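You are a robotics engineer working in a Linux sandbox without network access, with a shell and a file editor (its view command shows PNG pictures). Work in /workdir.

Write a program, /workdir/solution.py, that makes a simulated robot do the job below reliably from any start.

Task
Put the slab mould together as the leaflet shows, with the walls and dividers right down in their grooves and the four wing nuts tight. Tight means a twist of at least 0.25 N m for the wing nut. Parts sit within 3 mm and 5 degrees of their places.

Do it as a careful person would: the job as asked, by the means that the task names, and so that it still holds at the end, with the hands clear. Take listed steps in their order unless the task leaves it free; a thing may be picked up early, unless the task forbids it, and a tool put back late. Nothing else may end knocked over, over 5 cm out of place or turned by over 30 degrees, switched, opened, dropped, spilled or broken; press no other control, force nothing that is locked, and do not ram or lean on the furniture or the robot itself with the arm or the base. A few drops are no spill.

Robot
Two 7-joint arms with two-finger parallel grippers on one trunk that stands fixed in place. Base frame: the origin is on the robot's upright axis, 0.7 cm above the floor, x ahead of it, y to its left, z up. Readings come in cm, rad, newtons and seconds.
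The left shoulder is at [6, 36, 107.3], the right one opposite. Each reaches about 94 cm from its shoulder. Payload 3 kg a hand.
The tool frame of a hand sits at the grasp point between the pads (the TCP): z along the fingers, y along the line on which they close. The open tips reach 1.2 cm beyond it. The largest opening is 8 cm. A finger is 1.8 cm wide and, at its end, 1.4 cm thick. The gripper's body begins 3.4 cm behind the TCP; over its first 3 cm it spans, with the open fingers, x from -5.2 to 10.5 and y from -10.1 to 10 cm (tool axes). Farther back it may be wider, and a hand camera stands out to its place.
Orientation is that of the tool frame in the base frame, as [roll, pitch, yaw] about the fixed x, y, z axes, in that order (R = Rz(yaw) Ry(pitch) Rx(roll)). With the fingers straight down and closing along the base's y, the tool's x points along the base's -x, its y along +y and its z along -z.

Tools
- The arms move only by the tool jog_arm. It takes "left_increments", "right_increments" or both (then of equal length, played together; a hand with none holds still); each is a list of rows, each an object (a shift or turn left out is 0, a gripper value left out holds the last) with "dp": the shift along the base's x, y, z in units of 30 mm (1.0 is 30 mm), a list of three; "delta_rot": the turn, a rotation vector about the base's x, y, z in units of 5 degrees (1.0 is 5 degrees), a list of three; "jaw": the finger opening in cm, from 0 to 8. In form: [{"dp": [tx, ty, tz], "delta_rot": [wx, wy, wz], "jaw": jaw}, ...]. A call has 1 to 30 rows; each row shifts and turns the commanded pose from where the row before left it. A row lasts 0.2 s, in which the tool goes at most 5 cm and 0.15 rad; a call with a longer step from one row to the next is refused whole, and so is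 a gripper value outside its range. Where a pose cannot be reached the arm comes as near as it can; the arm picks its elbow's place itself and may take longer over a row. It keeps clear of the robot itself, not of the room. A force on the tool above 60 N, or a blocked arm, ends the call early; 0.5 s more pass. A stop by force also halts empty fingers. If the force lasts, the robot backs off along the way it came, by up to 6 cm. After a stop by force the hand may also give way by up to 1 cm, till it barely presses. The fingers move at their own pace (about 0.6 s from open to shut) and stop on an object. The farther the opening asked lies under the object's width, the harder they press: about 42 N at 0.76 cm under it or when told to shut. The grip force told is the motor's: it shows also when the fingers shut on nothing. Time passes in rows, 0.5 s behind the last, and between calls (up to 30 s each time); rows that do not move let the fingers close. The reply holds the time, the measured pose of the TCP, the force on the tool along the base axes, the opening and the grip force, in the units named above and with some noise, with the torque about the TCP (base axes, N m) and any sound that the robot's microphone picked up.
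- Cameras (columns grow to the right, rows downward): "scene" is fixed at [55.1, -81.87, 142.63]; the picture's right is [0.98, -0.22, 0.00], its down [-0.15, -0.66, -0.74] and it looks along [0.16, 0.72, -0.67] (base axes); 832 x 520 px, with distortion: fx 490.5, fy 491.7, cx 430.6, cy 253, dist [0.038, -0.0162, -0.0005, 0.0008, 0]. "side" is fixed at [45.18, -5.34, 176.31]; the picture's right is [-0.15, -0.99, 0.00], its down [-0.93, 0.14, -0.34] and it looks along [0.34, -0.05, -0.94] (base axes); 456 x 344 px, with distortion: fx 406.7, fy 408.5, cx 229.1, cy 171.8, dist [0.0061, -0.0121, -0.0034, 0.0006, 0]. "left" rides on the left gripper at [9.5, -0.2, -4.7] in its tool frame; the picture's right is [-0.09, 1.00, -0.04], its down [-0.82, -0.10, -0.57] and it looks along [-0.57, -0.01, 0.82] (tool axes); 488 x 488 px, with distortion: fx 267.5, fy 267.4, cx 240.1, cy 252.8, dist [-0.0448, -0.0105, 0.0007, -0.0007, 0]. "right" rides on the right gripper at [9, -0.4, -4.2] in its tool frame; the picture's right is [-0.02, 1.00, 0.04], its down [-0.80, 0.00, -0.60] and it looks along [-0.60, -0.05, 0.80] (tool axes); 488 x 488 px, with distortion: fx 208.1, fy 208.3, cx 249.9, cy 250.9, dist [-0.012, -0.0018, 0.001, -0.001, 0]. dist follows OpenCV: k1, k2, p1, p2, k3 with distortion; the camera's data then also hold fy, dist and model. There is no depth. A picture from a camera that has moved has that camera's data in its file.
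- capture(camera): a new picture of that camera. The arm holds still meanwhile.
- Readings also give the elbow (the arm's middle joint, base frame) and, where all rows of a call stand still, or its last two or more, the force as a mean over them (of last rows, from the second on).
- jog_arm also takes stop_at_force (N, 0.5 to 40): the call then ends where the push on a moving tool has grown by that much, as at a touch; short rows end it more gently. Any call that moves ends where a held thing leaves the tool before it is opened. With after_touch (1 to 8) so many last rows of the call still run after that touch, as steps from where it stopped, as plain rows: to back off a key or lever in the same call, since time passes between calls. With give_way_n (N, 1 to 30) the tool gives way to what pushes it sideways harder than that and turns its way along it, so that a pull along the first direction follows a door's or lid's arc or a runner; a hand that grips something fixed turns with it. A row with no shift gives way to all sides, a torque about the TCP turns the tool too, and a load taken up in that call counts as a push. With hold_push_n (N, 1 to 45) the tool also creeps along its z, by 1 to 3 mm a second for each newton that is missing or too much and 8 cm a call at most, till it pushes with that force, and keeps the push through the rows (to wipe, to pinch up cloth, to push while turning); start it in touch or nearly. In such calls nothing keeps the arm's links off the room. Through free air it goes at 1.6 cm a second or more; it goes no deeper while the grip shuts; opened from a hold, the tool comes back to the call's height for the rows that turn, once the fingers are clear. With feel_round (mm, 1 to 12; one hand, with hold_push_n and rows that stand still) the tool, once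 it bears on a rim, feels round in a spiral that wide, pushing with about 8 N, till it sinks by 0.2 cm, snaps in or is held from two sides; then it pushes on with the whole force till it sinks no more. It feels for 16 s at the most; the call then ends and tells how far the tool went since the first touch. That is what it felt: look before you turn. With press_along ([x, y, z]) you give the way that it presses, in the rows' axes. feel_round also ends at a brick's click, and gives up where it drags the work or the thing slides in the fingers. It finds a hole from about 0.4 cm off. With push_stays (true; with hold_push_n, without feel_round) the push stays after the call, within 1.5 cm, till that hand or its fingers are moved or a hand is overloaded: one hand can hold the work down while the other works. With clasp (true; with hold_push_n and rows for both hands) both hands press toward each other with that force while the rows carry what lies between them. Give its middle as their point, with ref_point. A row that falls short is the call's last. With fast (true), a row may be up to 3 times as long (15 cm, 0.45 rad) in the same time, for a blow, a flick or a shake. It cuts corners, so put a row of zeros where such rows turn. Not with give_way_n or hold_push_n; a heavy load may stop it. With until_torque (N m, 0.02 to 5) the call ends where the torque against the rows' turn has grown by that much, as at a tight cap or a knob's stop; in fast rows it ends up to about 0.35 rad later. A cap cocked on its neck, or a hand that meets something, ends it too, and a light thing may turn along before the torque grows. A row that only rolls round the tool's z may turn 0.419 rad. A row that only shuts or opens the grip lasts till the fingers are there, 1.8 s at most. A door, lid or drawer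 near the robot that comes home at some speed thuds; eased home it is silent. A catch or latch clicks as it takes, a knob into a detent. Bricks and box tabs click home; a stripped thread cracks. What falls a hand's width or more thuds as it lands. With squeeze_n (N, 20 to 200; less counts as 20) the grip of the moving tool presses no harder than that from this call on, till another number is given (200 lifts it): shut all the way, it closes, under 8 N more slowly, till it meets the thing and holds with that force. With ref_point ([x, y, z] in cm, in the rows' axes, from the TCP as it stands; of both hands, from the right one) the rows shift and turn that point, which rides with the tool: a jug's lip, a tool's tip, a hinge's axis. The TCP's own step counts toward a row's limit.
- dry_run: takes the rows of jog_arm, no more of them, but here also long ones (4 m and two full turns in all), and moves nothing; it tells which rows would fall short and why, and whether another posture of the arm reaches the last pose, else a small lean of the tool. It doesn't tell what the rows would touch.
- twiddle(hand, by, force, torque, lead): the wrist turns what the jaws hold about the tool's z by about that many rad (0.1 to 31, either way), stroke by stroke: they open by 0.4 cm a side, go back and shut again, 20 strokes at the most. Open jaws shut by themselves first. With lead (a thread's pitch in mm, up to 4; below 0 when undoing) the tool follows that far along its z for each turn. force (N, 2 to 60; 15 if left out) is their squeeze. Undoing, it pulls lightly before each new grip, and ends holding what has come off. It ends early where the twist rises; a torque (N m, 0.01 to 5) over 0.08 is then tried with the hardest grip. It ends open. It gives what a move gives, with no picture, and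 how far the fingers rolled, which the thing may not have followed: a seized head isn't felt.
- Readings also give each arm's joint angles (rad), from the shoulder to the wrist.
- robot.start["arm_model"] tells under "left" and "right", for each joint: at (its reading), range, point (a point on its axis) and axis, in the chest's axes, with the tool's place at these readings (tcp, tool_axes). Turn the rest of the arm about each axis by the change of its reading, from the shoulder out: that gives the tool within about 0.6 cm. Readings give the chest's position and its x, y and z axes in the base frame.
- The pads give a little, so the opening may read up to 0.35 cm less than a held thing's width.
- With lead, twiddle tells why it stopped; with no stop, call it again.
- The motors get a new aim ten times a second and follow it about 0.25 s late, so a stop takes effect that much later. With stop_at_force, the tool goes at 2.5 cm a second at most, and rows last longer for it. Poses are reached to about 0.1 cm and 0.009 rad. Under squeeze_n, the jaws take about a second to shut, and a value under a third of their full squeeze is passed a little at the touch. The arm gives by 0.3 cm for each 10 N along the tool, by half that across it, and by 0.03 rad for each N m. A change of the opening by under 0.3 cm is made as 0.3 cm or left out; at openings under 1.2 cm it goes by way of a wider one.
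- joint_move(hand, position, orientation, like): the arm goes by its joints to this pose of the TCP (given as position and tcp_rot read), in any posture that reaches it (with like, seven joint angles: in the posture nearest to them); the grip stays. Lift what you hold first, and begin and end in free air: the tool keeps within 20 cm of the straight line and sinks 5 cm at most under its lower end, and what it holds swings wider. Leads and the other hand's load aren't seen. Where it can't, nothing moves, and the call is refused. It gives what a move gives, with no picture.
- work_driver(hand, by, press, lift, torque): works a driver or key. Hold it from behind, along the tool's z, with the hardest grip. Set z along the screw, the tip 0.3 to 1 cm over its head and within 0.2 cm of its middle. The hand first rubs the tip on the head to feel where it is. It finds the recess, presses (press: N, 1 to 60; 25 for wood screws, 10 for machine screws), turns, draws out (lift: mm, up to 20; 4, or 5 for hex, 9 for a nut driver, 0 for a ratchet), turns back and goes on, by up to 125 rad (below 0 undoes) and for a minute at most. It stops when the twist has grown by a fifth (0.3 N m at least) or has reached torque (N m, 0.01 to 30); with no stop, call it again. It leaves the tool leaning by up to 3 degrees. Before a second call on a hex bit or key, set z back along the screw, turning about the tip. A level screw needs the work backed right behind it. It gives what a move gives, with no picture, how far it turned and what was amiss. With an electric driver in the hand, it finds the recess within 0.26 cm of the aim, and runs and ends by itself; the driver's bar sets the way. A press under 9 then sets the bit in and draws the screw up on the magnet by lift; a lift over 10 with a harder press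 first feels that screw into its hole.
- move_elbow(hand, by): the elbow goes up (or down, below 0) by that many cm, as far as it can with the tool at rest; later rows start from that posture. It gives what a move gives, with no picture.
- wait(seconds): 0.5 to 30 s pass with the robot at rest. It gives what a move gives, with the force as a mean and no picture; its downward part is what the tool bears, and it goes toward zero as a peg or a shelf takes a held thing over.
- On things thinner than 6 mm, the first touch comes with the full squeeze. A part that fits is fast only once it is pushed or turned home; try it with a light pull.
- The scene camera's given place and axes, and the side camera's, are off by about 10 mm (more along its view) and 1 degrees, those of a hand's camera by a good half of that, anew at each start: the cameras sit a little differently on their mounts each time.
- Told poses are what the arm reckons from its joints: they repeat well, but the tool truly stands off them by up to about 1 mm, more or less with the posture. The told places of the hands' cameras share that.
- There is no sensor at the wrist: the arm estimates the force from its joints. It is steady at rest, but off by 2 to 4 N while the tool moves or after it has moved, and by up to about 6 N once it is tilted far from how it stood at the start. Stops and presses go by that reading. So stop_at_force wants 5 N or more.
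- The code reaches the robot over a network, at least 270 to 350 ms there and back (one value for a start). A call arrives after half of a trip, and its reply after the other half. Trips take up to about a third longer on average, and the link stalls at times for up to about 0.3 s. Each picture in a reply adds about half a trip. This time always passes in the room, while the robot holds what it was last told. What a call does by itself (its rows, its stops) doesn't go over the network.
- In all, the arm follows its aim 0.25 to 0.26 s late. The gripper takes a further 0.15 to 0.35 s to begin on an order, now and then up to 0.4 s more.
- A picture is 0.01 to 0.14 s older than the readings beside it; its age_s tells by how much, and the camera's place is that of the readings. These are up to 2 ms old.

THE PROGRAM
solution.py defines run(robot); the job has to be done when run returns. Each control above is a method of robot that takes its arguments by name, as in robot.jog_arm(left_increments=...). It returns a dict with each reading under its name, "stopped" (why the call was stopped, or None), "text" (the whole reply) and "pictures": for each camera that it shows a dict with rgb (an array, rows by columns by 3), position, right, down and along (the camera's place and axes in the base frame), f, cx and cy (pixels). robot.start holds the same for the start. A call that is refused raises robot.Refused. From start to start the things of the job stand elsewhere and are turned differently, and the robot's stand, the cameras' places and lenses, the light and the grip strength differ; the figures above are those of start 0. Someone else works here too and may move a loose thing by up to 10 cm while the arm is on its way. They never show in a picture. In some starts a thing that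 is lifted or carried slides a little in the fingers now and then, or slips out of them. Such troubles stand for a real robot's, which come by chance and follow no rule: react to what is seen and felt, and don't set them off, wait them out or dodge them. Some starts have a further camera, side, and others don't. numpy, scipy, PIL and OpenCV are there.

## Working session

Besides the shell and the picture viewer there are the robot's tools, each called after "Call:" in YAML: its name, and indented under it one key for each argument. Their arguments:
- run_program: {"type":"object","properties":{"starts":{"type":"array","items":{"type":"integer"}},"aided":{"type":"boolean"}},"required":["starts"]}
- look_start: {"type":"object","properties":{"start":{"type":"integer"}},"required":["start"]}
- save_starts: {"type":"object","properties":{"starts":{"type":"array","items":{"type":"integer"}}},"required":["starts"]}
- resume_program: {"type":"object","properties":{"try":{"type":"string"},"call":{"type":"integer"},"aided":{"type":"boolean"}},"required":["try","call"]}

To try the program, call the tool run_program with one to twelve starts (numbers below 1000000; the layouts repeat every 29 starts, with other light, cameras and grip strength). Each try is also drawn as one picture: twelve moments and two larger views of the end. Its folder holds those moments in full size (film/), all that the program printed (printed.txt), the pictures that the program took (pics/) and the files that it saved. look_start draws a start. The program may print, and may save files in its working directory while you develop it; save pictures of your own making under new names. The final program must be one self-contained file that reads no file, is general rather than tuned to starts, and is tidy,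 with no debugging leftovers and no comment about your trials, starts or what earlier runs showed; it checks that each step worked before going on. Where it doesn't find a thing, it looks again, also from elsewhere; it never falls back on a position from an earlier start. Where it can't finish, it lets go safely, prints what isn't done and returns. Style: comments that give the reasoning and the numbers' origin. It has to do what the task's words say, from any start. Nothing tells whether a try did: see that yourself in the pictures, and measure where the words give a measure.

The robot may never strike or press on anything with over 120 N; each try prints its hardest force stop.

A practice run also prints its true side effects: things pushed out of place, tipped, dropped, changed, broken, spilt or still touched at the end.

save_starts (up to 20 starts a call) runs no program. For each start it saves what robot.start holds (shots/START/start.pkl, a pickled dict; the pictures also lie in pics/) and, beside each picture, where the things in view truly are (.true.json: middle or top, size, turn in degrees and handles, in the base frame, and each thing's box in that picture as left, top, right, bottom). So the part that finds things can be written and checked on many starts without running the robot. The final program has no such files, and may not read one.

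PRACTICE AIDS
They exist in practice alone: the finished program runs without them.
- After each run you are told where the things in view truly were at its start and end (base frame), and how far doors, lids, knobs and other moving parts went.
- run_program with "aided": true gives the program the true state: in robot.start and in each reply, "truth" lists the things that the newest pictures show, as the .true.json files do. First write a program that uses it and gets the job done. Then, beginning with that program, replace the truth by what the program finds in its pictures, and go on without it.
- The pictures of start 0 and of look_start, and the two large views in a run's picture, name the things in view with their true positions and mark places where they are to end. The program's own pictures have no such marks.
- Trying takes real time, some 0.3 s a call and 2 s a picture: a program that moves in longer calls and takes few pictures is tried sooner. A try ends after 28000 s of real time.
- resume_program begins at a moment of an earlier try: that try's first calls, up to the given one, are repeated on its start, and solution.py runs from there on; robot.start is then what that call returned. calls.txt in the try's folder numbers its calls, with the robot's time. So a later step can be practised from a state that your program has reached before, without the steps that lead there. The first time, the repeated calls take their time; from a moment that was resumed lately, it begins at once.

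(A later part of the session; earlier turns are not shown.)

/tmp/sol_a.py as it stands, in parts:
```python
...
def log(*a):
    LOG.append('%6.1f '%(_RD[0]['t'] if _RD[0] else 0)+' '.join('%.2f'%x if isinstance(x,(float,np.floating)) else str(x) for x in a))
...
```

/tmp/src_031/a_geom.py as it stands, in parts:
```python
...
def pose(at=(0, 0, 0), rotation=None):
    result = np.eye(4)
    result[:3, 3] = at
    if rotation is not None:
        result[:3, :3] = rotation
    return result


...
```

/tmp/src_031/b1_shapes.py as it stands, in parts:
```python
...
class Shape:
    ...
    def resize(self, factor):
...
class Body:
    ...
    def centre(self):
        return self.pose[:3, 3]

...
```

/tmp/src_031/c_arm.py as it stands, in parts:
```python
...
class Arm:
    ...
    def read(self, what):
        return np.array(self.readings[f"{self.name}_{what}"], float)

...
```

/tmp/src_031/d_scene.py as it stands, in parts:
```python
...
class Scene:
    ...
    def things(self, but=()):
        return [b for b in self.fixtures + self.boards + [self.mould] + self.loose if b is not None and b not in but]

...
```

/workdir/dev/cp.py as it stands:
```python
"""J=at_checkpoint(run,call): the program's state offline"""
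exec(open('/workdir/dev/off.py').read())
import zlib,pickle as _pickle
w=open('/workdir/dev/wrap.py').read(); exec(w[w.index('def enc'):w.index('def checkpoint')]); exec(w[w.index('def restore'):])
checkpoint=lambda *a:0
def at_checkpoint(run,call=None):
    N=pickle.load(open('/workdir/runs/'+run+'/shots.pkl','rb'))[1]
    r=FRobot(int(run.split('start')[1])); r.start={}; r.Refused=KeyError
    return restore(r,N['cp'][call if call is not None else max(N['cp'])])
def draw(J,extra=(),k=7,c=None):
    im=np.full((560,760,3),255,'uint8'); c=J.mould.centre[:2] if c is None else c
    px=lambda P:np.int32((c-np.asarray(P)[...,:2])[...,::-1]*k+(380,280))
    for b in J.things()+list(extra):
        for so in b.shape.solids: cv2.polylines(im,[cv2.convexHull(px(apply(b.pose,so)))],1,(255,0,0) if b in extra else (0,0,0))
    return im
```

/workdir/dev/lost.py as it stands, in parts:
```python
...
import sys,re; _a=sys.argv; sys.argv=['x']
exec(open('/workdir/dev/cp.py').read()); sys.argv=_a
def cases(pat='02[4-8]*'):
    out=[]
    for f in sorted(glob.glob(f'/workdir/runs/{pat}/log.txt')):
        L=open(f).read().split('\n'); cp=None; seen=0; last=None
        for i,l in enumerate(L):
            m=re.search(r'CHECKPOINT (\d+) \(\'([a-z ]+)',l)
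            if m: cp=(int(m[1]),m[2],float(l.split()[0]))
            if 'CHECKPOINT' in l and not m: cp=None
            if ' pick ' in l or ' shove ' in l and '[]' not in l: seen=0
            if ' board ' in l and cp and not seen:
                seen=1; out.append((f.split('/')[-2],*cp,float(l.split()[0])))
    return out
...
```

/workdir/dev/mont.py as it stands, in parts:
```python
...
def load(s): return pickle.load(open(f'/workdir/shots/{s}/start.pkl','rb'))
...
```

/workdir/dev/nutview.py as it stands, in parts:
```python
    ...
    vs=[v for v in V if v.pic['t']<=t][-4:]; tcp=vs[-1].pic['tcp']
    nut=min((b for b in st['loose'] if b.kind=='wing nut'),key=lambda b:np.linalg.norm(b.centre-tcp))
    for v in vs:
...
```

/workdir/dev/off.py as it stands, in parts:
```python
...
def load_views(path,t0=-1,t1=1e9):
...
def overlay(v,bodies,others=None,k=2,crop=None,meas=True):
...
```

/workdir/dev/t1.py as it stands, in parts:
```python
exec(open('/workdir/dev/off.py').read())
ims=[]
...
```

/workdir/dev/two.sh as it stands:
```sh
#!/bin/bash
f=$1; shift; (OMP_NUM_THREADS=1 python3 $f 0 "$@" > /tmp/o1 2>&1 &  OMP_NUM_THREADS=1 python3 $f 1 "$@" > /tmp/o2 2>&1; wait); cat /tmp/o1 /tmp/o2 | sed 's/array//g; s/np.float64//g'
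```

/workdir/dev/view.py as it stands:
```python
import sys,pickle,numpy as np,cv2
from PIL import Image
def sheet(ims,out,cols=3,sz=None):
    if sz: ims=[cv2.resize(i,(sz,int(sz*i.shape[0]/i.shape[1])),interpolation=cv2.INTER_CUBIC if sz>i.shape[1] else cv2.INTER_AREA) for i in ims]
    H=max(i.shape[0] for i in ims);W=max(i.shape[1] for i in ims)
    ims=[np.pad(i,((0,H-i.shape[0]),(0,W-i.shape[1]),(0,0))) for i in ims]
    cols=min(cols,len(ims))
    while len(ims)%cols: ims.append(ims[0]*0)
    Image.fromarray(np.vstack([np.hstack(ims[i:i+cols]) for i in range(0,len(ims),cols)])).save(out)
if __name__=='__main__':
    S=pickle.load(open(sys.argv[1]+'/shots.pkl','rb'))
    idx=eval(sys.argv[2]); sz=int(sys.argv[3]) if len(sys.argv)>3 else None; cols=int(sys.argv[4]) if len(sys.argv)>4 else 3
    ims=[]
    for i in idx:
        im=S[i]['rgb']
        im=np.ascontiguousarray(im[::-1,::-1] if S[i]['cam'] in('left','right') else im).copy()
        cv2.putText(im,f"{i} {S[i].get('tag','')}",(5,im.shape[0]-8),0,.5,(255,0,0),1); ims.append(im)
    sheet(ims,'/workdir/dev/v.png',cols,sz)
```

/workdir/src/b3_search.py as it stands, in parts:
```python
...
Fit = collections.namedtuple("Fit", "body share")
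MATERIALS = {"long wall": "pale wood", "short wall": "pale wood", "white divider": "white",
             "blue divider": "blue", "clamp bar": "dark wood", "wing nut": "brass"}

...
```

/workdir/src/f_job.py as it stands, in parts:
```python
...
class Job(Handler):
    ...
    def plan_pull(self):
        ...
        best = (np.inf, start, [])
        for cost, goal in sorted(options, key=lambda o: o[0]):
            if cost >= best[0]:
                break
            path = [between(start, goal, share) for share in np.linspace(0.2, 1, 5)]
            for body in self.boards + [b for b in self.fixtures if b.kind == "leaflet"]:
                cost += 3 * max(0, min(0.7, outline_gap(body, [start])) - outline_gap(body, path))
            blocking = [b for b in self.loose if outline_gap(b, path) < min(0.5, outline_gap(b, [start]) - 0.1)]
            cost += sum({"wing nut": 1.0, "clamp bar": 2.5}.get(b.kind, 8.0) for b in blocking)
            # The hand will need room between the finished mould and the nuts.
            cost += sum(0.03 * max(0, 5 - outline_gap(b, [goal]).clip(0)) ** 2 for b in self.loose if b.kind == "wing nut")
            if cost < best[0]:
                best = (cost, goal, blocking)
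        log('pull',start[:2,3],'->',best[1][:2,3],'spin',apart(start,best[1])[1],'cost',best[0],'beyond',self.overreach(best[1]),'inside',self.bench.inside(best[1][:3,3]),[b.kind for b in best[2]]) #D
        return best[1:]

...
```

View /workdir/dev/v.png

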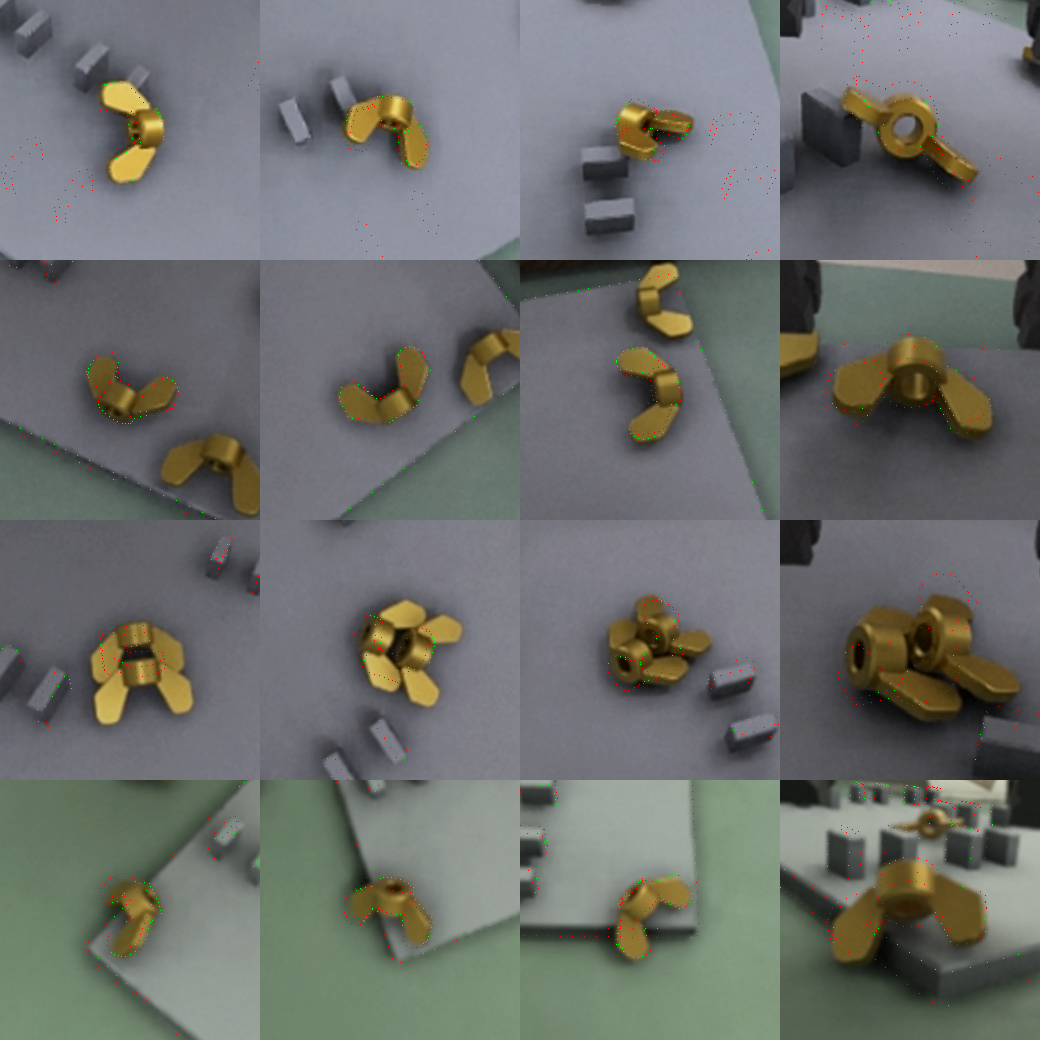

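```bash
cd /workdir && grep -h " board " runs/031_start168/log.txt | cut -c1-120; python3 - <<'EOF'
import glob,re,numpy as np
for f in sorted(glob.glob('runs/0[23][1-8]*/log.txt')):
    for l in open(f):
        m=re.search(r'^ *([\d.]+) board \[(.*?)\] \[(.*?)\]',l)
        if m:
            s=sorted(map(float,m[3].split(',')))
            if s[-1]<.55 or s[-1]-s[-2]<.12: print(f[5:17],m[1],m[2],s)
EOF
grep -h "pick .* wing\|TROUBLE\|aside\|found wing" runs/031_start171/log.txt | sed 's/array//g; s/wing nut//; s/off \[.*//' | cut -c1-110 | awk '$1>1360 && $1<2330'
```

```text
 138.9 board [24.5 29.9] [0.28, 0.26, 0.38, 0.46] [ 67.54 -34.06  74.9 ] -109.33
 138.9 board [19.5 29.5] [0.39, 0.51, 0.31, 0.33] [74.42 25.14 74.85] -89.86
 348.0 board [24.5 29.8] [0.32, 0.33, 0.43, 0.48] [ 67.53 -34.03  74.86] -109.32
 348.0 board [24.5 31.5] [0.28, 0.29, 0.24, 0.25] [74.4  22.26 74.89] -89.94
 797.2 board [24.7 29.8] [0.31, 0.32, 0.41, 0.48] [ 67.53 -34.03  74.86] -109.39
 797.2 board [19.5 29.5] [0.43, 0.71, 0.27, 0.32] [74.4  25.31 74.87] -89.93
1439.7 board [24.2 29.9] [0.26, 0.32, 0.43, 0.67] [ 67.63 -33.8   74.86] -109.10
1439.7 board [19.  29.5] [0.4, 0.76, 0.28, 0.32] [74.39 25.51 74.86] -89.50
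025_start116 137.2 20.7 31.3 [0.31, 0.33, 0.37, 0.53]
025_start117 137.0 24.2 29.6 [0.31, 0.31, 0.38, 0.47]
025_start117 137.0 19.8 30.1 [0.25, 0.26, 0.29, 0.42]
025_start118 139.4 25.3 30.9 [0.29, 0.33, 0.39, 0.5]
025_start118 139.4 20.5 30.5 [0.22, 0.26, 0.35, 0.5]
025_start119 133.6 30.9 25.4 [0.28, 0.29, 0.36, 0.52]
025_start119 133.6 31.8 20.9 [0.26, 0.26, 0.31, 0.43]
025_start120 148.4 20.  30.2 [0.33, 0.35, 0.41, 0.49]
025_start121 143.7 19.9 29.8 [0.3, 0.3, 0.36, 0.47]
025_start121 143.7 29.1 23.7 [0.39, 0.4, 0.46, 0.56]
025_start122 140.6 30.4 27.  [0.23, 0.23, 0.26, 0.34]
025_start124 137.2 30.7 20.2 [0.3, 0.32, 0.38, 0.5]
025_start127 136.5 30.4 19.9 [0.29, 0.31, 0.38, 0.48]
025_start130 142.1 30.8 20.4 [0.27, 0.28, 0.36, 0.5]
025_start130 142.1 25.2 30.7 [0.26, 0.32, 0.38, 0.49]
027_start117 332.5 29.5 24.  [0.29, 0.32, 0.38, 0.44]
027_start117 332.5 20.3 30.1 [0.29, 0.3, 0.35, 0.44]
028_start146 135.9 29. 24. [0.29, 0.3, 0.39, 0.5]
028_start146 135.9 19.7 30.  [0.25, 0.26, 0.31, 0.47]
028_start146 405.8 24. 29. [0.29, 0.32, 0.38, 0.47]
028_start146 685.8 24. 29. [0.3, 0.32, 0.38, 0.47]
028_start146 1029.1 28. 29. [0.23, 0.31, 0.33, 0.5]
028_start147 139.2 30.9 20.3 [0.3, 0.3, 0.37, 0.52]
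028_start148 142.8 30.8 25.3 [0.23, 0.23, 0.28, 0.41]
028_start148 142.8 31.3 20.7 [0.24, 0.24, 0.29, 0.41]
028_start148 357.7 31.  25.4 [0.27, 0.28, 0.33, 0.38]
028_start148 357.7 31.7 20.6 [0.26, 0.28, 0.33, 0.48]
028_start150 142.4 19.5 29.4 [0.28, 0.3, 0.36, 0.5]
028_start150 142.4 29.1 23.9 [0.35, 0.36, 0.47, 0.57]
028_start150 352.9 19.4 29.3 [0.31, 0.32, 0.4, 0.54]
028_start150 352.9 29.1 24.  [0.36, 0.37, 0.45, 0.54]
028_start150 832.6 29.3 24.  [0.34, 0.36, 0.44, 0.54]
028_start150 1258.3 29.1 27.4 [0.22, 0.26, 0.34, 0.51]
028_start151 135.7 31.3 20.1 [0.25, 0.27, 0.36, 0.47]
028_start151 135.7 30.2 26.9 [0.29, 0.3, 0.4, 0.48]
028_start151 611.4 30.1 26.7 [0.28, 0.28, 0.4, 0.48]
028_start151 754.8 30.2 26.5 [0.28, 0.34, 0.41, 0.49]
028_start151 966.1 30.3 26.7 [0.27, 0.28, 0.4, 0.47]
028_start151 1346.3 30.2 26.7 [0.3, 0.35, 0.39, 0.52]
028_start151 1638.1 30.2 26.7 [0.3, 0.34, 0.39, 0.53]
028_start153 141.3 30.5 20.2 [0.32, 0.32, 0.37, 0.46]
028_start153 530.7 24.7 30.1 [0.35, 0.37, 0.48, 0.56]
028_start155 146.9 20.5 31.5 [0.21, 0.28, 0.38, 0.51]
028_start155 146.9 31.6 25.8 [0.38, 0.4, 0.48, 0.58]
028_start155 511.5 20.5 31.  [0.3, 0.33, 0.37, 0.5]
028_start155 511.5 31.5 25.9 [0.36, 0.39, 0.46, 0.55]
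028_start155 923.2 31.6 25.9 [0.37, 0.4, 0.48, 0.56]
028_start159 142.9 31.1 20.7 [0.25, 0.27, 0.32, 0.43]
028_start159 421.9 31.2 20.4 [0.25, 0.28, 0.35, 0.49]
028_start159 421.9 25.3 30.8 [0.34, 0.38, 0.44, 0.52]
028_start160 142.8 32.4 21.9 [0.27, 0.27, 0.41, 0.52]
028_start160 608.3 26.5 32.1 [0.34, 0.38, 0.44, 0.53]
028_start160 832.7 26.5 32.1 [0.34, 0.37, 0.44, 0.54]
028_start161 136.4 25.4 30.3 [0.27, 0.3, 0.39, 0.54]
028_start161 136.4 30.6 20.2 [0.27, 0.31, 0.36, 0.48]
028_start161 529.5 25.4 30.3 [0.25, 0.28, 0.4, 0.52]
028_start162 145.4 20.1 31.1 [0.22, 0.24, 0.26, 0.45]
028_start162 145.4 24.8 30.1 [0.23, 0.23, 0.25, 0.4]
028_start162 540.4 24.9 30.1 [0.27, 0.3, 0.31, 0.41]
028_start162 791.2 24.9 30.2 [0.27, 0.33, 0.33, 0.48]
028_start162 982.0 24.8 30.3 [0.27, 0.34, 0.34, 0.53]
028_start162 1262.3 24.  29.5 [0.29, 0.35, 0.35, 0.52]
028_start162 1473.8 24.  29.5 [0.28, 0.35, 0.35, 0.52]
028_start162 1638.4 24.  29.5 [0.28, 0.34, 0.34, 0.51]
028_start162 1795.8 24.  29.5 [0.28, 0.35, 0.35, 0.53]
028_start163 142.4 20.4 30.6 [0.17, 0.23, 0.31, 0.42]
028_start163 142.4 30.6 26.8 [0.23, 0.24, 0.3, 0.49]
028_start163 355.7 20.1 30.6 [0.26, 0.27, 0.37, 0.49]
028_start163 355.7 30.5 26.9 [0.23, 0.23, 0.41, 0.5]
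028_start163 765.5 30.5 26.9 [0.22, 0.35, 0.39, 0.49]
028_start163 1136.6 28.5 31.5 [0.25, 0.27, 0.3, 0.44]
031_start166 141.4 24.5 29.9 [0.3, 0.32, 0.42, 0.54]
031_start166 141.4 20.  30.2 [0.25, 0.27, 0.32, 0.4]
031_start166 365.1 24.5 30.  [0.31, 0.31, 0.42, 0.51]
031_start166 365.1 20.  32.1 [0.3, 0.3, 0.32, 0.44]
031_start167 135.1 19.8 30.1 [0.23, 0.32, 0.36, 0.48]
031_start167 339.4 24.3 29.7 [0.4, 0.42, 0.48, 0.56]
031_start167 339.4 20.4 30.  [0.34, 0.34, 0.36, 0.48]
031_start167 837.4 24.2 29.7 [0.41, 0.42, 0.48, 0.57]
031_start167 1016.1 24.3 29.7 [0.4, 0.42, 0.48, 0.56]
031_start168 138.9 24.5 29.9 [0.26, 0.28, 0.38, 0.46]
031_start168 138.9 19.5 29.5 [0.31, 0.33, 0.39, 0.51]
031_start168 348.0 24.5 29.8 [0.32, 0.33, 0.43, 0.48]
031_start168 348.0 24.5 31.5 [0.24, 0.25, 0.28, 0.29]
031_start168 797.2 24.7 29.8 [0.31, 0.32, 0.41, 0.48]
031_start169 142.2 21.  31.5 [0.22, 0.27, 0.38, 0.46]
031_start169 142.2 26.8 32.6 [0.33, 0.36, 0.43, 0.53]
031_start169 350.6 31.5 21.  [0.21, 0.22, 0.33, 0.42]
031_start169 350.6 26.5 32.5 [0.33, 0.36, 0.41, 0.52]
031_start169 504.4 21.  31.5 [0.22, 0.23, 0.33, 0.42]
031_start169 504.4 26.6 32.5 [0.32, 0.36, 0.41, 0.52]
031_start169 843.0 26.7 32.6 [0.32, 0.35, 0.41, 0.52]
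031_start169 1405.7 28.7 32.4 [0.23, 0.26, 0.36, 0.54]
031_start170 143.5 25.9 31.8 [0.29, 0.3, 0.36, 0.41]
031_start170 372.1 32.4 21.3 [0.28, 0.29, 0.39, 0.48]
031_start170 372.1 26.1 31.9 [0.32, 0.33, 0.42, 0.46]
031_start170 853.5 26.  31.9 [0.3, 0.3, 0.41, 0.43]
031_start170 1185.2 26.1 32.  [0.25, 0.3, 0.39, 0.45]
031_start170 1597.9 26.1 31.9 [0.27, 0.3, 0.38, 0.51]
031_start171 150.6 32.5 21.4 [0.22, 0.23, 0.32, 0.42]
031_start171 150.6 32.4 26.5 [0.23, 0.34, 0.36, 0.48]
031_start172 133.0 30.6 20.2 [0.21, 0.24, 0.28, 0.41]
031_start172 355.8 30.6 20.3 [0.25, 0.29, 0.3, 0.43]
031_start172 355.8 24.5 29.5 [0.27, 0.32, 0.38, 0.45]
031_start172 675.7 24.5 29.5 [0.27, 0.34, 0.39, 0.48]
031_start173 145.9 20.1 30.4 [0.22, 0.31, 0.35, 0.5]
031_start173 145.9 30.  24.5 [0.29, 0.35, 0.4, 0.51]
031_start173 440.5 20.7 30.6 [0.33, 0.34, 0.37, 0.53]
031_start173 440.5 30. 25. [0.38, 0.41, 0.46, 0.56]
031_start174 137.8 20.7 31.4 [0.29, 0.31, 0.34, 0.47]
031_start174 406.5 25.7 31.1 [0.28, 0.3, 0.41, 0.54]
031_start174 406.5 21. 34. [0.3, 0.3, 0.33, 0.48]
031_start174 1913.5 26.4 31.1 [0.21, 0.25, 0.36, 0.51]
031_start178 136.5 20.1 30.3 [0.31, 0.32, 0.38, 0.48]
031_start181 137.4 21.7 32.9 [0.22, 0.27, 0.35, 0.5]
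031_start181 557.3 28.8 32.7 [0.33, 0.34, 0.37, 0.49]
031_start181 557.3 21.7 33.  [0.28, 0.34, 0.39, 0.5]
031_start181 865.0 28.8 32.7 [0.34, 0.34, 0.39, 0.49]
031_start181 1189.7 33.5 32.7 [0.12, 0.13, 0.14, 0.16]
031_start181 1319.4 33.5 32.7 [0.12, 0.14, 0.14, 0.15]
031_start181 1596.1 32.6 32.6 [0.22, 0.26, 0.3, 0.48]
031_start183 134.3 20. 30. [0.31, 0.33, 0.39, 0.51]
031_start183 590.1 24.9 30.1 [0.35, 0.37, 0.47, 0.53]
1367.7 aside  to [67.91 36.27 76.5 ] [-0.14  0.56  0.82] [68.1 36.6 77.1] y60 tilt55
1367.7 pick left  [60.7 30.  76.6] y-176 tilt0 
1379.4 TROUBLE the fingers met something above the 
1411.4 aside  to [67.91 36.27 76.5 ] [-0.12  0.56  0.82] [68.1 36.6 77.1] y60 tilt55
1411.4 pick left  [60.7 29.9 76.5] y-177 tilt0 
1423.7 TROUBLE the fingers met something above the 
1457.7 aside  to [69.41 36.27 75.94] [-0.23  0.97  0.  ] [69.4 36.6 76.6] y-0 tilt0
1457.7 pick left  [60.7 30.  76.5] y-87 tilt0 
1501.6   found  None
1518.7   found  None
1518.7 aside  to [67.91 34.77 75.94] [0.24 0.97 0.  ] [67.6 34.6 76.6] y-60 tilt0
1518.7 pick left  [59.1 25.3 76.6] y-84 tilt0 
1635.2   found  None
1659.0   found  None
1674.0   found  None
1674.0 aside  to [76.91 37.77 76.27] [0. 0. 1.] [76.9 37.8 76.7] y-0 tilt10
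1674.0 pick left  [68.7 26.3 76.7] y-76 tilt10 
1782.0   found  None
1809.1   found  None
1809.1 pick left  [76.8 37.7 76.5] y-92 tilt0 
2022.6   found  None
2050.4   found  None
2064.6   found  None
2064.6 aside  to [72.41 37.77 76.51] [-0.3   0.4   0.87] [72.4 38.  77. ] y-90 tilt30
2064.6 pick left  [67.7 34.9 76.8] y-46 tilt30 
2086.8 TROUBLE the fingers missed the 
2173.5   found  None
2199.8   found  None
2217.4   found  None
2217.4 aside  to [70.91 39.27 76.65] [0.71 0.7  0.  ] [70.6 39.1 77.4] y-75 tilt0
2217.4 pick left  [67.4 34.7 76.6] y-73 tilt0 
2226.8 TROUBLE the fingers met something above the 
2316.2   found  None
```

```bash
cd /workdir && awk '$1>1457 && $1<1560' runs/031_start171/log.txt | sed 's/array//g; s/stopped in row.*lin//' | cut -c1-140; cat > /tmp/t.py <<'EOF'
exec(open('/workdir/dev/off.py').read())
S=pickle.load(open('/workdir/runs/031_start171/shots.pkl','rb'))[0]
ims=[]
for i,p in enumerate(S):
    if 1460<p['t']<1535:
        im=np.ascontiguousarray(cv2.resize(cv2.imdecode(p['png'],1)[::-1,::-1],(330,330))); cv2.putText(im,f"#{i} {p['t']}",(5,320),0,.5,(255,0,0),1); ims.append(im)
sheet(ims,'/workdir/dev/v.png',4)
EOF
python3 /tmp/t.py
```

```text
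1457.7 update [('wing nu', 1.0), ('wing nu', 1.0), ('wing nu', 1.0)]
1457.7 nut fit 0.75 (([-0.01,  0.01, -0.01]), ([-0.23,  0.97,  0.  ]))
1457.7 aside wing nut to [69.41 36.27 75.94] [-0.23  0.97  0.  ] [69.4 36.6 76.6] y-0 tilt0
1457.7 pick left wing nut [60.7 30.  76.5] y-87 tilt0 off [-0.15  0.64  0.3 ] open 4.14 cost 1.86
1465.0   there 1.00 opening 4.17
1469.8   STOP left e [ 1.3 -0.3  0.8] 
1476.9   left 0.13 grip 1.76 span 2.74 dz -0.02 [ 1.6 -0.4  0.2]
1485.5   STOP left  [ 1.3 -0.8  0.8] 
1485.5   set down [69.4 36.5 76.5] y0 tilt0 left -0.02 [ 1.3 -0.8  0.8]
1489.6 CHECKPOINT 597 ('wing nut',) cpu 142
1501.6 update [('wing nu', 1.0), ('wing nu', 1.0), ('wing nu', 0.0)]
1501.6   found wing nut None
1501.6 free spots 980 60 [(([60.41, 36.27, 75.2 ]), 90), (([60.41, 36.27, 75.2 ]), 270)]
1518.7 update [('wing nu', 0.98), ('wing nu', 1.0)]
1518.7   found wing nut None
1518.7 nut fit 0.75 (([ 0.09, -0.05, -0.03]), ([0.24, 0.97, 0.  ]))
1518.7 aside wing nut to [67.91 34.77 75.94] [0.24 0.97 0.  ] [67.6 34.6 76.6] y-60 tilt0
1518.7 pick left wing nut [59.1 25.3 76.6] y-84 tilt0 off [0.16 0.64 0.3 ] open 4.14 cost 1.91
1527.3   there 1.00 opening 4.09
1532.3   STOP left e [ 0.1 -1.   1.9] 
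1539.3   left -0.06 grip 2.86 span 2.74 dz -0.01 [-0.2 -0.8  5.1]
1546.1   STOP left e [ 0.5 -0.8  2. ] 
1546.1   set down [67.7 34.6 76.9] y-60 tilt0 left 0.53 [ 0.5 -0.8  2. ]
1550.3 CHECKPOINT 623 ('wing nut',) cpu 149
```

View /workdir/dev/v.png

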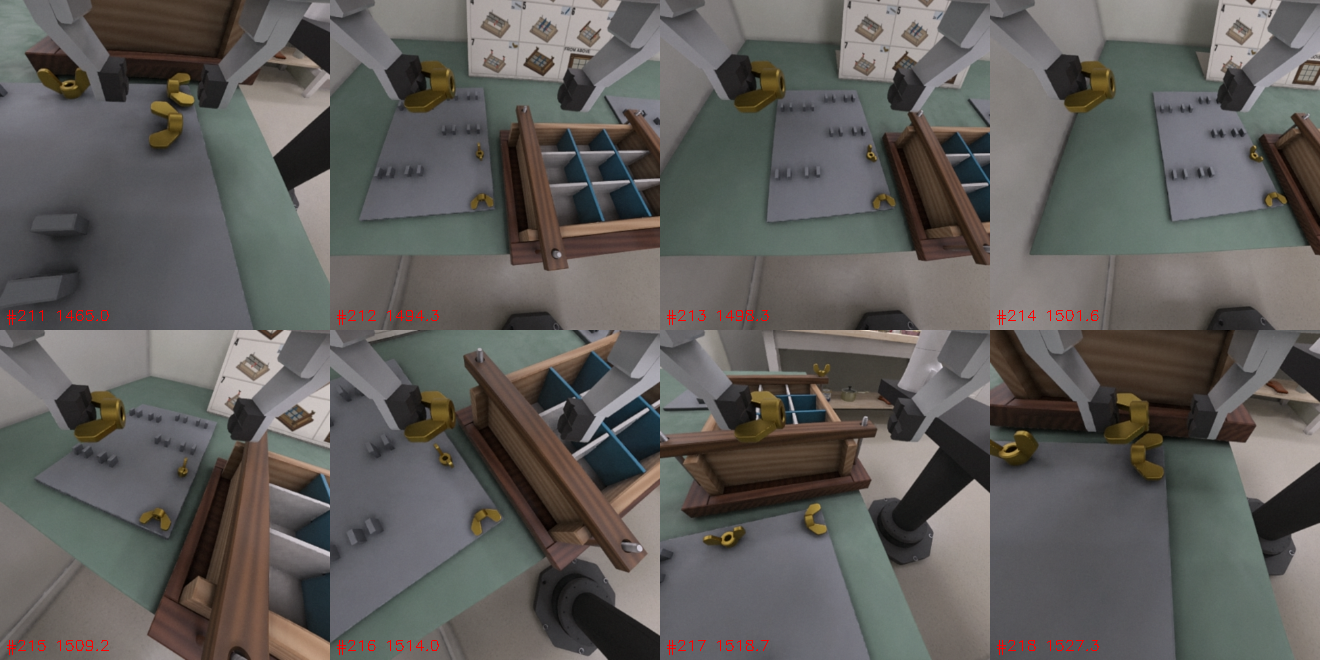

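```bash
cd /workdir && python3 - <<'EOF'
import glob,re,numpy as np
out=[]
for f in sorted(glob.glob('runs/0[23]*/log.txt')):
    L=open(f).read().split('\n')
    for i,l in enumerate(L):
        if ' aside wing nut' in l:
            tip=float(re.findall(r'\[(.*?)\]',l)[1].split()[2])
            seg='\n'.join(L[i+1:i+22]); 
            g=re.search(r'grip (\S+) span (\S+)',seg.split('CHECKPOINT')[0]); u=re.search(r"update .*, ([\d.]+)\)\]",seg); o=re.search(r'off \[(.*?)\]',seg)
            if g and u and float(g[2])<3.15 and float(g[2])>1.8 and tip<.7: out.append('%s span %s grip %s x%s seen %s%s'%(f[5:17].replace('start',''),g[2],g[1],o[1].split()[0],u[1],' T' if 'TROUBLE' in seg.split('CHECKPOINT')[0] else ''))
print(len(out)); print('\n'.join(out))
EOF
for r in 174 169; do python3 - <<EOF
import sys; sys.argv=['x']
exec(open('/workdir/dev/cp.py').read())
import re
L=open('runs/031_start$r/log.txt').read(); i=L.index('TROUBLE found no way to move'); call=int(re.search(r'CHECKPOINT (\d+)',L[i:])[1]); print(call)
J=at_checkpoint('031_start$r',call); cv2.imwrite('/tmp/d$r.png',draw(J,k=10,c=np.array((68,-30) if $r==174 else (66,20)))[80:480,130:630])
print([(b.kind,b.centre.round(1),b.pose[2,:3].round(2)) for b in J.loose if b.kind in ('white divider',) or $r==169])
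EOF
done; python3 -c "
import cv2,numpy as np
cv2.imwrite('dev/v.png',np.hstack([cv2.imread('/tmp/d%d.png'%r) for r in (174,169)]))"
```

```text
39
022_29/ span 2.66 grip 0.82 x0.55 seen 0.22
022_33/ span 2.60 grip 1.69 x-0.21 seen 0.81
022_33/ span 2.60 grip 1.84 x0.27 seen 0.85
022_33/ span 2.88 grip 1.23 x-0.59 seen 0.58
022_36/ span 2.76 grip 0.86 x-0.54 seen 0.38
022_40/ span 2.85 grip 1.17 x-0.6 seen 0.43
022_40/ span 2.58 grip 1.77 x-0.61 seen 0.57
022_43/ span 2.91 grip 1.66 x0.29 seen 0.0 T
024_107 span 2.92 grip 1.87 x0.26 seen 0.84
024_114 span 2.88 grip 1.59 x-0.17 seen 0.6
024_114 span 2.95 grip 1.10 x0.16 seen 0.34
024_94/ span 2.76 grip 0.85 x-0.46 seen 0.34
024_96/ span 2.60 grip 1.03 x-0.49 seen 0.21
028_151 span 2.62 grip 0.96 x-0.35 seen 0.4
028_151 span 2.98 grip 1.77 x0. seen 0.0
028_151 span 2.98 grip 2.79 x-0.02 seen 1.0
028_151 span 2.62 grip 1.36 x0.31 seen 1.0 T
028_151 span 2.98 grip 1.77 x-0.01 seen 0.0
028_151 span 2.98 grip 1.43 x0.01 seen 0.93
028_151 span 2.98 grip 1.77 x-0.03 seen 0.0
028_161 span 2.99 grip 2.69 x0.02 seen 1.0
028_161 span 2.97 grip 1.95 x-0.15 seen 0.62
028_161 span 2.98 grip 1.76 x0.02 seen 0.0
028_161 span 2.98 grip 1.76 x-0.03 seen 0.0
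031_166 span 2.89 grip 1.36 x-0.02 seen 1.0 T
031_166 span 2.94 grip 0.78 x-0.03 seen 0.53
031_166 span 2.58 grip 1.76 x0.16 seen 0.8
031_166 span 2.94 grip 1.48 x0.32 seen 1.0
031_168 span 2.59 grip 1.06 x0.36 seen 0.17
031_168 span 2.95 grip 1.48 x-0.2 seen 0.17
031_171 span 2.74 grip 1.76 x-0.15 seen 0.0
031_171 span 2.74 grip 2.86 x0.16 seen 0.94
031_171 span 3.03 grip 2.52 x0.52 seen 0.92
031_178 span 2.60 grip 1.70 x0.01 seen 0.0
031_178 span 2.60 grip 1.03 x-0.41 seen 0.51
031_183 span 2.60 grip 1.85 x0.37 seen 0.98
031_183 span 2.60 grip 0.80 x0.24 seen 0.32
031_183 span 2.60 grip 1.68 x0.16 seen 0.47
031_183 span 2.96 grip 1.72 x0.07 seen 0.0
367
[('white divider', array([ 69.1, -31.2,  76.1]), array([-0.  , -0.64,  0.77])), ('white divider', array([ 69.2, -29.2,  76.5]), array([-0.  ,  0.03,  1.  ]))]
984
[('wing nut', array([64.7, 22.3, 74.9]), array([-0.31,  0.95,  0.  ]))]
```

View /workdir/dev/v.png

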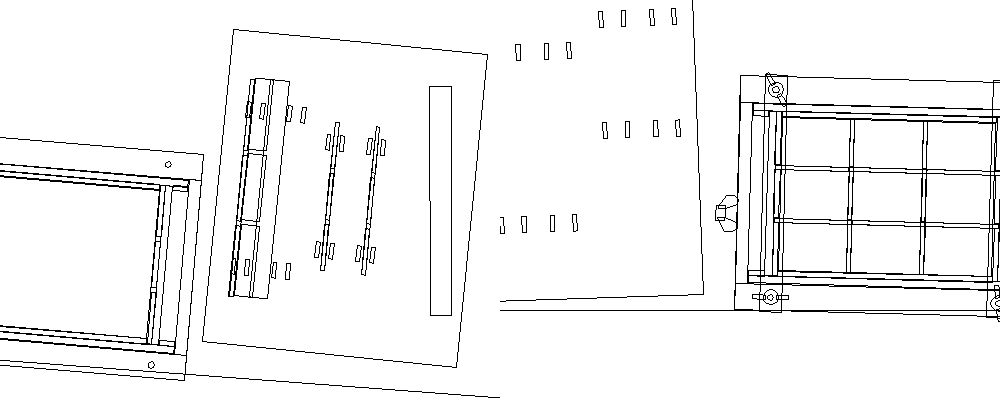

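```bash
cd /workdir && grep -h "slab fit.*white\|shove\|pick .*white\|found white\|pulled\|INJECT" runs/031_start174/log.txt | sed 's/array//g; s/np.float64//g; s/slab fit \[[^]]*\]/fit/; s/white divider//' | cut -c1-120 | awk '!s[$1 $2]++' | head -24; python3 - <<EOF
import sys; sys.argv=['x']
exec(open('/workdir/dev/cp.py').read())
import re
ims=[];ph=[]
for r,pat,kind in ((167,'stand the white','white divider'),(174,'stand the white','white divider'),(181,'stand the white','white divider'),(172,'stand the clamp','clamp bar'),(173,'move the blue','blue divider')):
    L=open(f'runs/031_start{r}/log.txt').read(); i=L.index(pat); m=re.search(r'([\d.]+) CHECKPOINT (\d+)',L[i:]); call=int(m[2]); t=float(m[1])
    J=at_checkpoint(f'031_start{r}',call); B=[b for b in J.loose if b.kind==kind]; b=B[-1]
    print(r,call,[(b.centre.round(1),b.pose[2,:3].round(2)) for b in B])
    V,arms=load_views(f'/workdir/runs/031_start{r}',t-20,t+.05)
    for a in J.arms: arms[a.name].mount,arms[a.name].white=a.mount,a.white
    v=[v for v in V if v][-2]; ims.append(overlay(v,B,J.things(),k=1,crop=(b.centre,165)))
sheet(ims,'dev/v.png',3)
EOF
```

```text
 137.8   found  (([ 68.97, -32.61,  76.51]), 173, ([0., 0., 1.]))
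 193.5 INJECT clamp bar 8 8.50
 244.2 pulled None [([-0.8,  1. , -0.7]), ([ 0.1, -0.5,  0.4])]
 305.7 INJECT long wall 9 8.60
 406.5 fit 0.09 0.12 [0. 0. 1.] 
 630.5 INJECT short wall 8 6.80
 750.1 fit 0.00 0.11 [0.   0.16 0.99] 
 966.2 fit 0.00 0.13 [-0.02  0.05  1.  ] 
 966.2   found  (([ 69.15, -31.16,  76.08]), -6, ([-0.  , -0.64,  0.77]))
 993.2 fit 0.62 0.84 [0.   0.03 1.  ] 
 993.2 shove  0 []
1046.8 fit 0.87 0.87 [-0.    0.03  1.  ] 
1087.5 fit 0.92 0.92 [-0.   -0.64  0.77] 
1087.5 shove  0 []
1144.4 fit 0.85 0.85 [-0.   -0.64  0.77] 
1183.5 fit 0.86 0.88 [-0.    0.03  1.  ] 
1183.5 shove  0 []
1235.0 fit 0.90 0.88 [-0.    0.03  1.  ] 
1273.6 fit 0.88 0.89 [-0.   -0.64  0.77] 
1273.6 shove  0 []
1329.3 fit 0.91 0.90 [-0.   -0.64  0.77] 
1369.3 fit 0.92 0.90 [-0.    0.03  1.  ] 
1369.3 shove  0 []
1421.2 fit 0.86 0.83 [-0.    0.03  1.  ] 
167 565 [(array([ 69.7, -19.2,  73.2]), array([-0.  , -1.  , -0.02]))]
174 632 [(array([ 68.3, -27.1,  74.8]), array([ 0.  , -0.82,  0.57]))]
181 565 [(array([ 77.1, -23.2,  75.5]), array([-0.  , -0.88, -0.48])), (array([ 94.2, -16.4,  77.1]), array([0.01, 0.71, 0.71]))]
172 611 [(array([ 81.3, -44. ,  76.6]), array([0.04, 0.85, 0.53]))]
173 735 [(array([68.7, -5.2, 81.4]), array([-0.  , -0.24, -0.97])), (array([68.9, -2. , 79. ]), array([-0.  ,  0.01, -1.  ]))]
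```

View /workdir/dev/v.png

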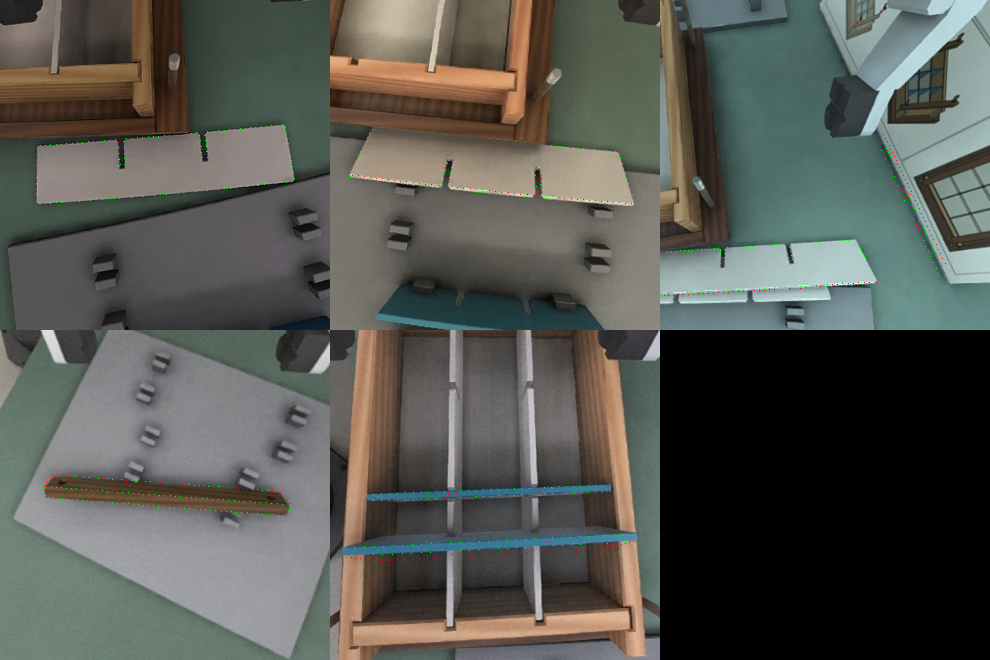

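```bash
cd /workdir && grep -h "WALL\|pinched\|meet\|found long\|TROUBLE can\|shove" runs/031_start172/log.txt | awk '$1>1400' | sed 's/array//g' | cut -c1-100 | head -40 | awk '{printf "%s%s",$0,(NR%2?" | ":"\n")}'; echo; grep -h "INJECT\|TROUBLE\|found blue\|pick .*blue\|entered\|pressed\|eased\|SEATED\|set down\|handover\|fit.*blue" runs/031_start173/log.txt | sed -n '/INJECT blue/,/no way/p' | sed 's/array//g; s/blue divider//' | cut -c1-110 | head -40; python3 - <<'EOF'
import glob,re,numpy as np
v=[]
for f in sorted(glob.glob('runs/031*/log.txt')):
    for m in re.finditer(r'WALL \[(.*?)\] (\S+) (\d)',open(f).read()): v.append([*map(float,m[1].split()),float(m[2]),int(m[3])])
v=np.array(v); print(len(v)); print(np.percentile(v,[0,2,10,50,90,98,100],axis=0).T.round(2))
EOF
```

```text
1594.0   WALL [-0.02  0.01 -0.05] 0.95 3 | 1594.0   WALL [ 0.   -0.14 -0.22] 0.91 3
1609.9 meet clamp bar 1.97 [6.57 0.16 0.1 ] 3.34 [-2.63  0.    0.93] 0 | 1626.3   WALL [-0.03  0.01 -0.06] 0.94 3
1626.3   WALL [-0.02 -0.15 -0.22] 0.90 3 | 1642.3 meet clamp bar 1.97 [6.57 0.16 0.1 ] 3.34 [-2.63  0.    0.93] 0
1658.9   WALL [-0.02  0.01 -0.03] 0.96 3 | 1658.9   WALL [ 0.04 -0.15 -0.21] 0.92 3
1674.8 meet clamp bar 1.97 [6.57 0.16 0.1 ] 3.34 [-2.63  0.    0.93] 0 | 1691.2   WALL [-0.04  0.01 -0.04] 0.95 3
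1691.2   WALL [ 0.   -0.15 -0.22] 0.92 3 | 1707.1 meet clamp bar 1.97 [6.57 0.16 0.1 ] 3.34 [-2.63  0.    0.93] 0
1723.6   WALL [-0.04  0.01 -0.05] 0.95 3 | 1723.6   WALL [-0.02 -0.14 -0.2 ] 0.90 3
1739.6 meet clamp bar 1.97 [6.57 0.16 0.1 ] 3.34 [-2.63  0.    0.93] 0 | 1755.9   WALL [-0.05  0.01 -0.05] 0.95 3
1755.9   WALL [-0.05 -0.15 -0.22] 0.91 3 | 1771.8 meet clamp bar 1.75 [5.25 0.16 0.1 ] 4.42 [-3.94  0.    0.93] 0
1788.0   WALL [-0.02  0.01 -0.05] 0.95 3 | 1788.0   WALL [ 0.04 -0.11 -0.17] 0.00 3
1803.0   WALL [-0.03  0.02 -0.03] 0.95 3 | 1895.6   found long wall (([ 69.78, -14.04,  78.29]), -162, ([-0.02, -0.06,  1.  ]))
1964.6 TROUBLE can't make out the long wall | 2000.2   WALL [-0.03  0.   -0.04] 0.97 3
2014.2   found long wall None | 2108.6   found long wall None
2153.3   WALL [-0.04 -0.   -0.07] 0.97 3 | 2248.8   found long wall None
2292.2   WALL [-0.05  0.   -0.06] 0.96 3 | 2385.0   found long wall None

 964.5 INJECT  8 7.00
 971.3 TROUBLE the  slipped out of the fingers
1086.7 slab fit [-0.2  -0.21 -0.66] 0.00 0.00 [0. 0. 1.] 
1086.7   fit  0.55
1086.7   found  (([ 79.46, -20.86,  76.63]), -175, ([ 0.1 ,  0.99, -0.01]))
1086.7   fit  0.72
1086.7   found  (([ 79.84, -22.15,  76.13]), -175, ([ 0.1 ,  0.99, -0.03]))
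1131.1 slab fit [-0.05 -0.07  0.03] 0.85 0.85 [ 0.1   0.99 -0.01] 
1131.1 pick right  [ 73.  -21.4  78.4] y5 tilt6 off [ 6.67  1.19 -0.01] open 5.10 cost 6.28
1151.5 TROUBLE the fingers missed the 
1200.1 slab fit [-0.92 -0.26  0.04] 0.00 0.00 [ 0.11  0.99 -0.03] 
1200.1   fit  0.56
1200.1   found  (([ 80.53, -19.79,  75.63]), 11, ([-0.1 ,  0.97, -0.21]))
1218.6 slab fit [-0.72  0.01  0.05] 0.55 0.72 [ 0.1   0.99 -0.  ] 
1218.6 pick right  [ 73.8 -21.4  78.5] y6 tilt4 off [ 6.67  1.35 -0.  ] open 6.10 cost 8.00
1263.4 handover [58.6 -3.9 94.2] y22 tilt46 [64.6  1.9 95. ] y-157 tilt46 (0.05760778456560875, 0.213821061052
1296.8   entered [0.71 0.61] off [-0.06 -0.03] [-0.07 -0.39 -0.19] [-1.   1.  -1.6]
1302.3   pressed 2.30 [-2.3  1.1  1.2]
1309.2   eased 2.29 [-3.4 -0.2  7.2]
1311.9   pressed 2.31 [-1.3 -3.3 -2.6]
1318.8   eased 2.29 [-6.3 -1.5  8.9]
1321.6   pressed 2.31 [-1.5 -3.8 -1.2]
1328.5   eased 2.29 [-5.5 -4.  12.8]
1331.7   pressed 2.29 [-5.9  2.1  5.5]
1338.6   eased 2.28 [-12.8   3.4  19.9]
1353.6   entered [0.66 0.6 ] off [0.06 0.01] [-0.21 -0.22  0.51] [-2.4  1.4 -1.8]
1359.0   pressed 2.84 [-2.3  2.4  2.3]
1365.8   eased 2.85 [-4.9  3.3  8.3]
1368.5   pressed 2.84 [-1.5  1.2 -0.7]
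1375.4   eased 2.84 [-3.1  3.1  7.4]
1378.5   pressed 2.83 [-1.4  0.9 -0.3]
1385.3   eased 2.83 [-4.6  4.1 13.9]
1388.6   pressed 2.82 [-4.5  2.8  5. ]
1395.5   eased 2.78 [-12.    4.4  20.7]
1409.9   entered [0.61 0.59] off [ 0.01 -0.19] [ 0.41 -0.05  0.5 ] [-3.8  2.1 -0.2]
1415.3   pressed 2.40 [-2.8 -1.  -0.9]
1422.2   eased 2.39 [-2.  -1.9  8.3]
1425.1   pressed 2.38 [-3.3 -0.3  0.6]
1432.0   eased 2.40 [-5.   4.1  8.9]
1434.9   pressed 2.39 [-1.3  0.1  1.6]
182
[[-1.09 -0.08 -0.05  0.    0.08  0.1   0.13]
 [-0.15 -0.15 -0.09 -0.03  0.01  0.02  0.02]
 [-0.22 -0.22 -0.16 -0.08 -0.01  0.01  0.18]
 [ 0.    0.74  0.79  0.87  0.95  0.96  0.97]
 [ 3.    3.    3.    3.    3.    3.    3.  ]]
```

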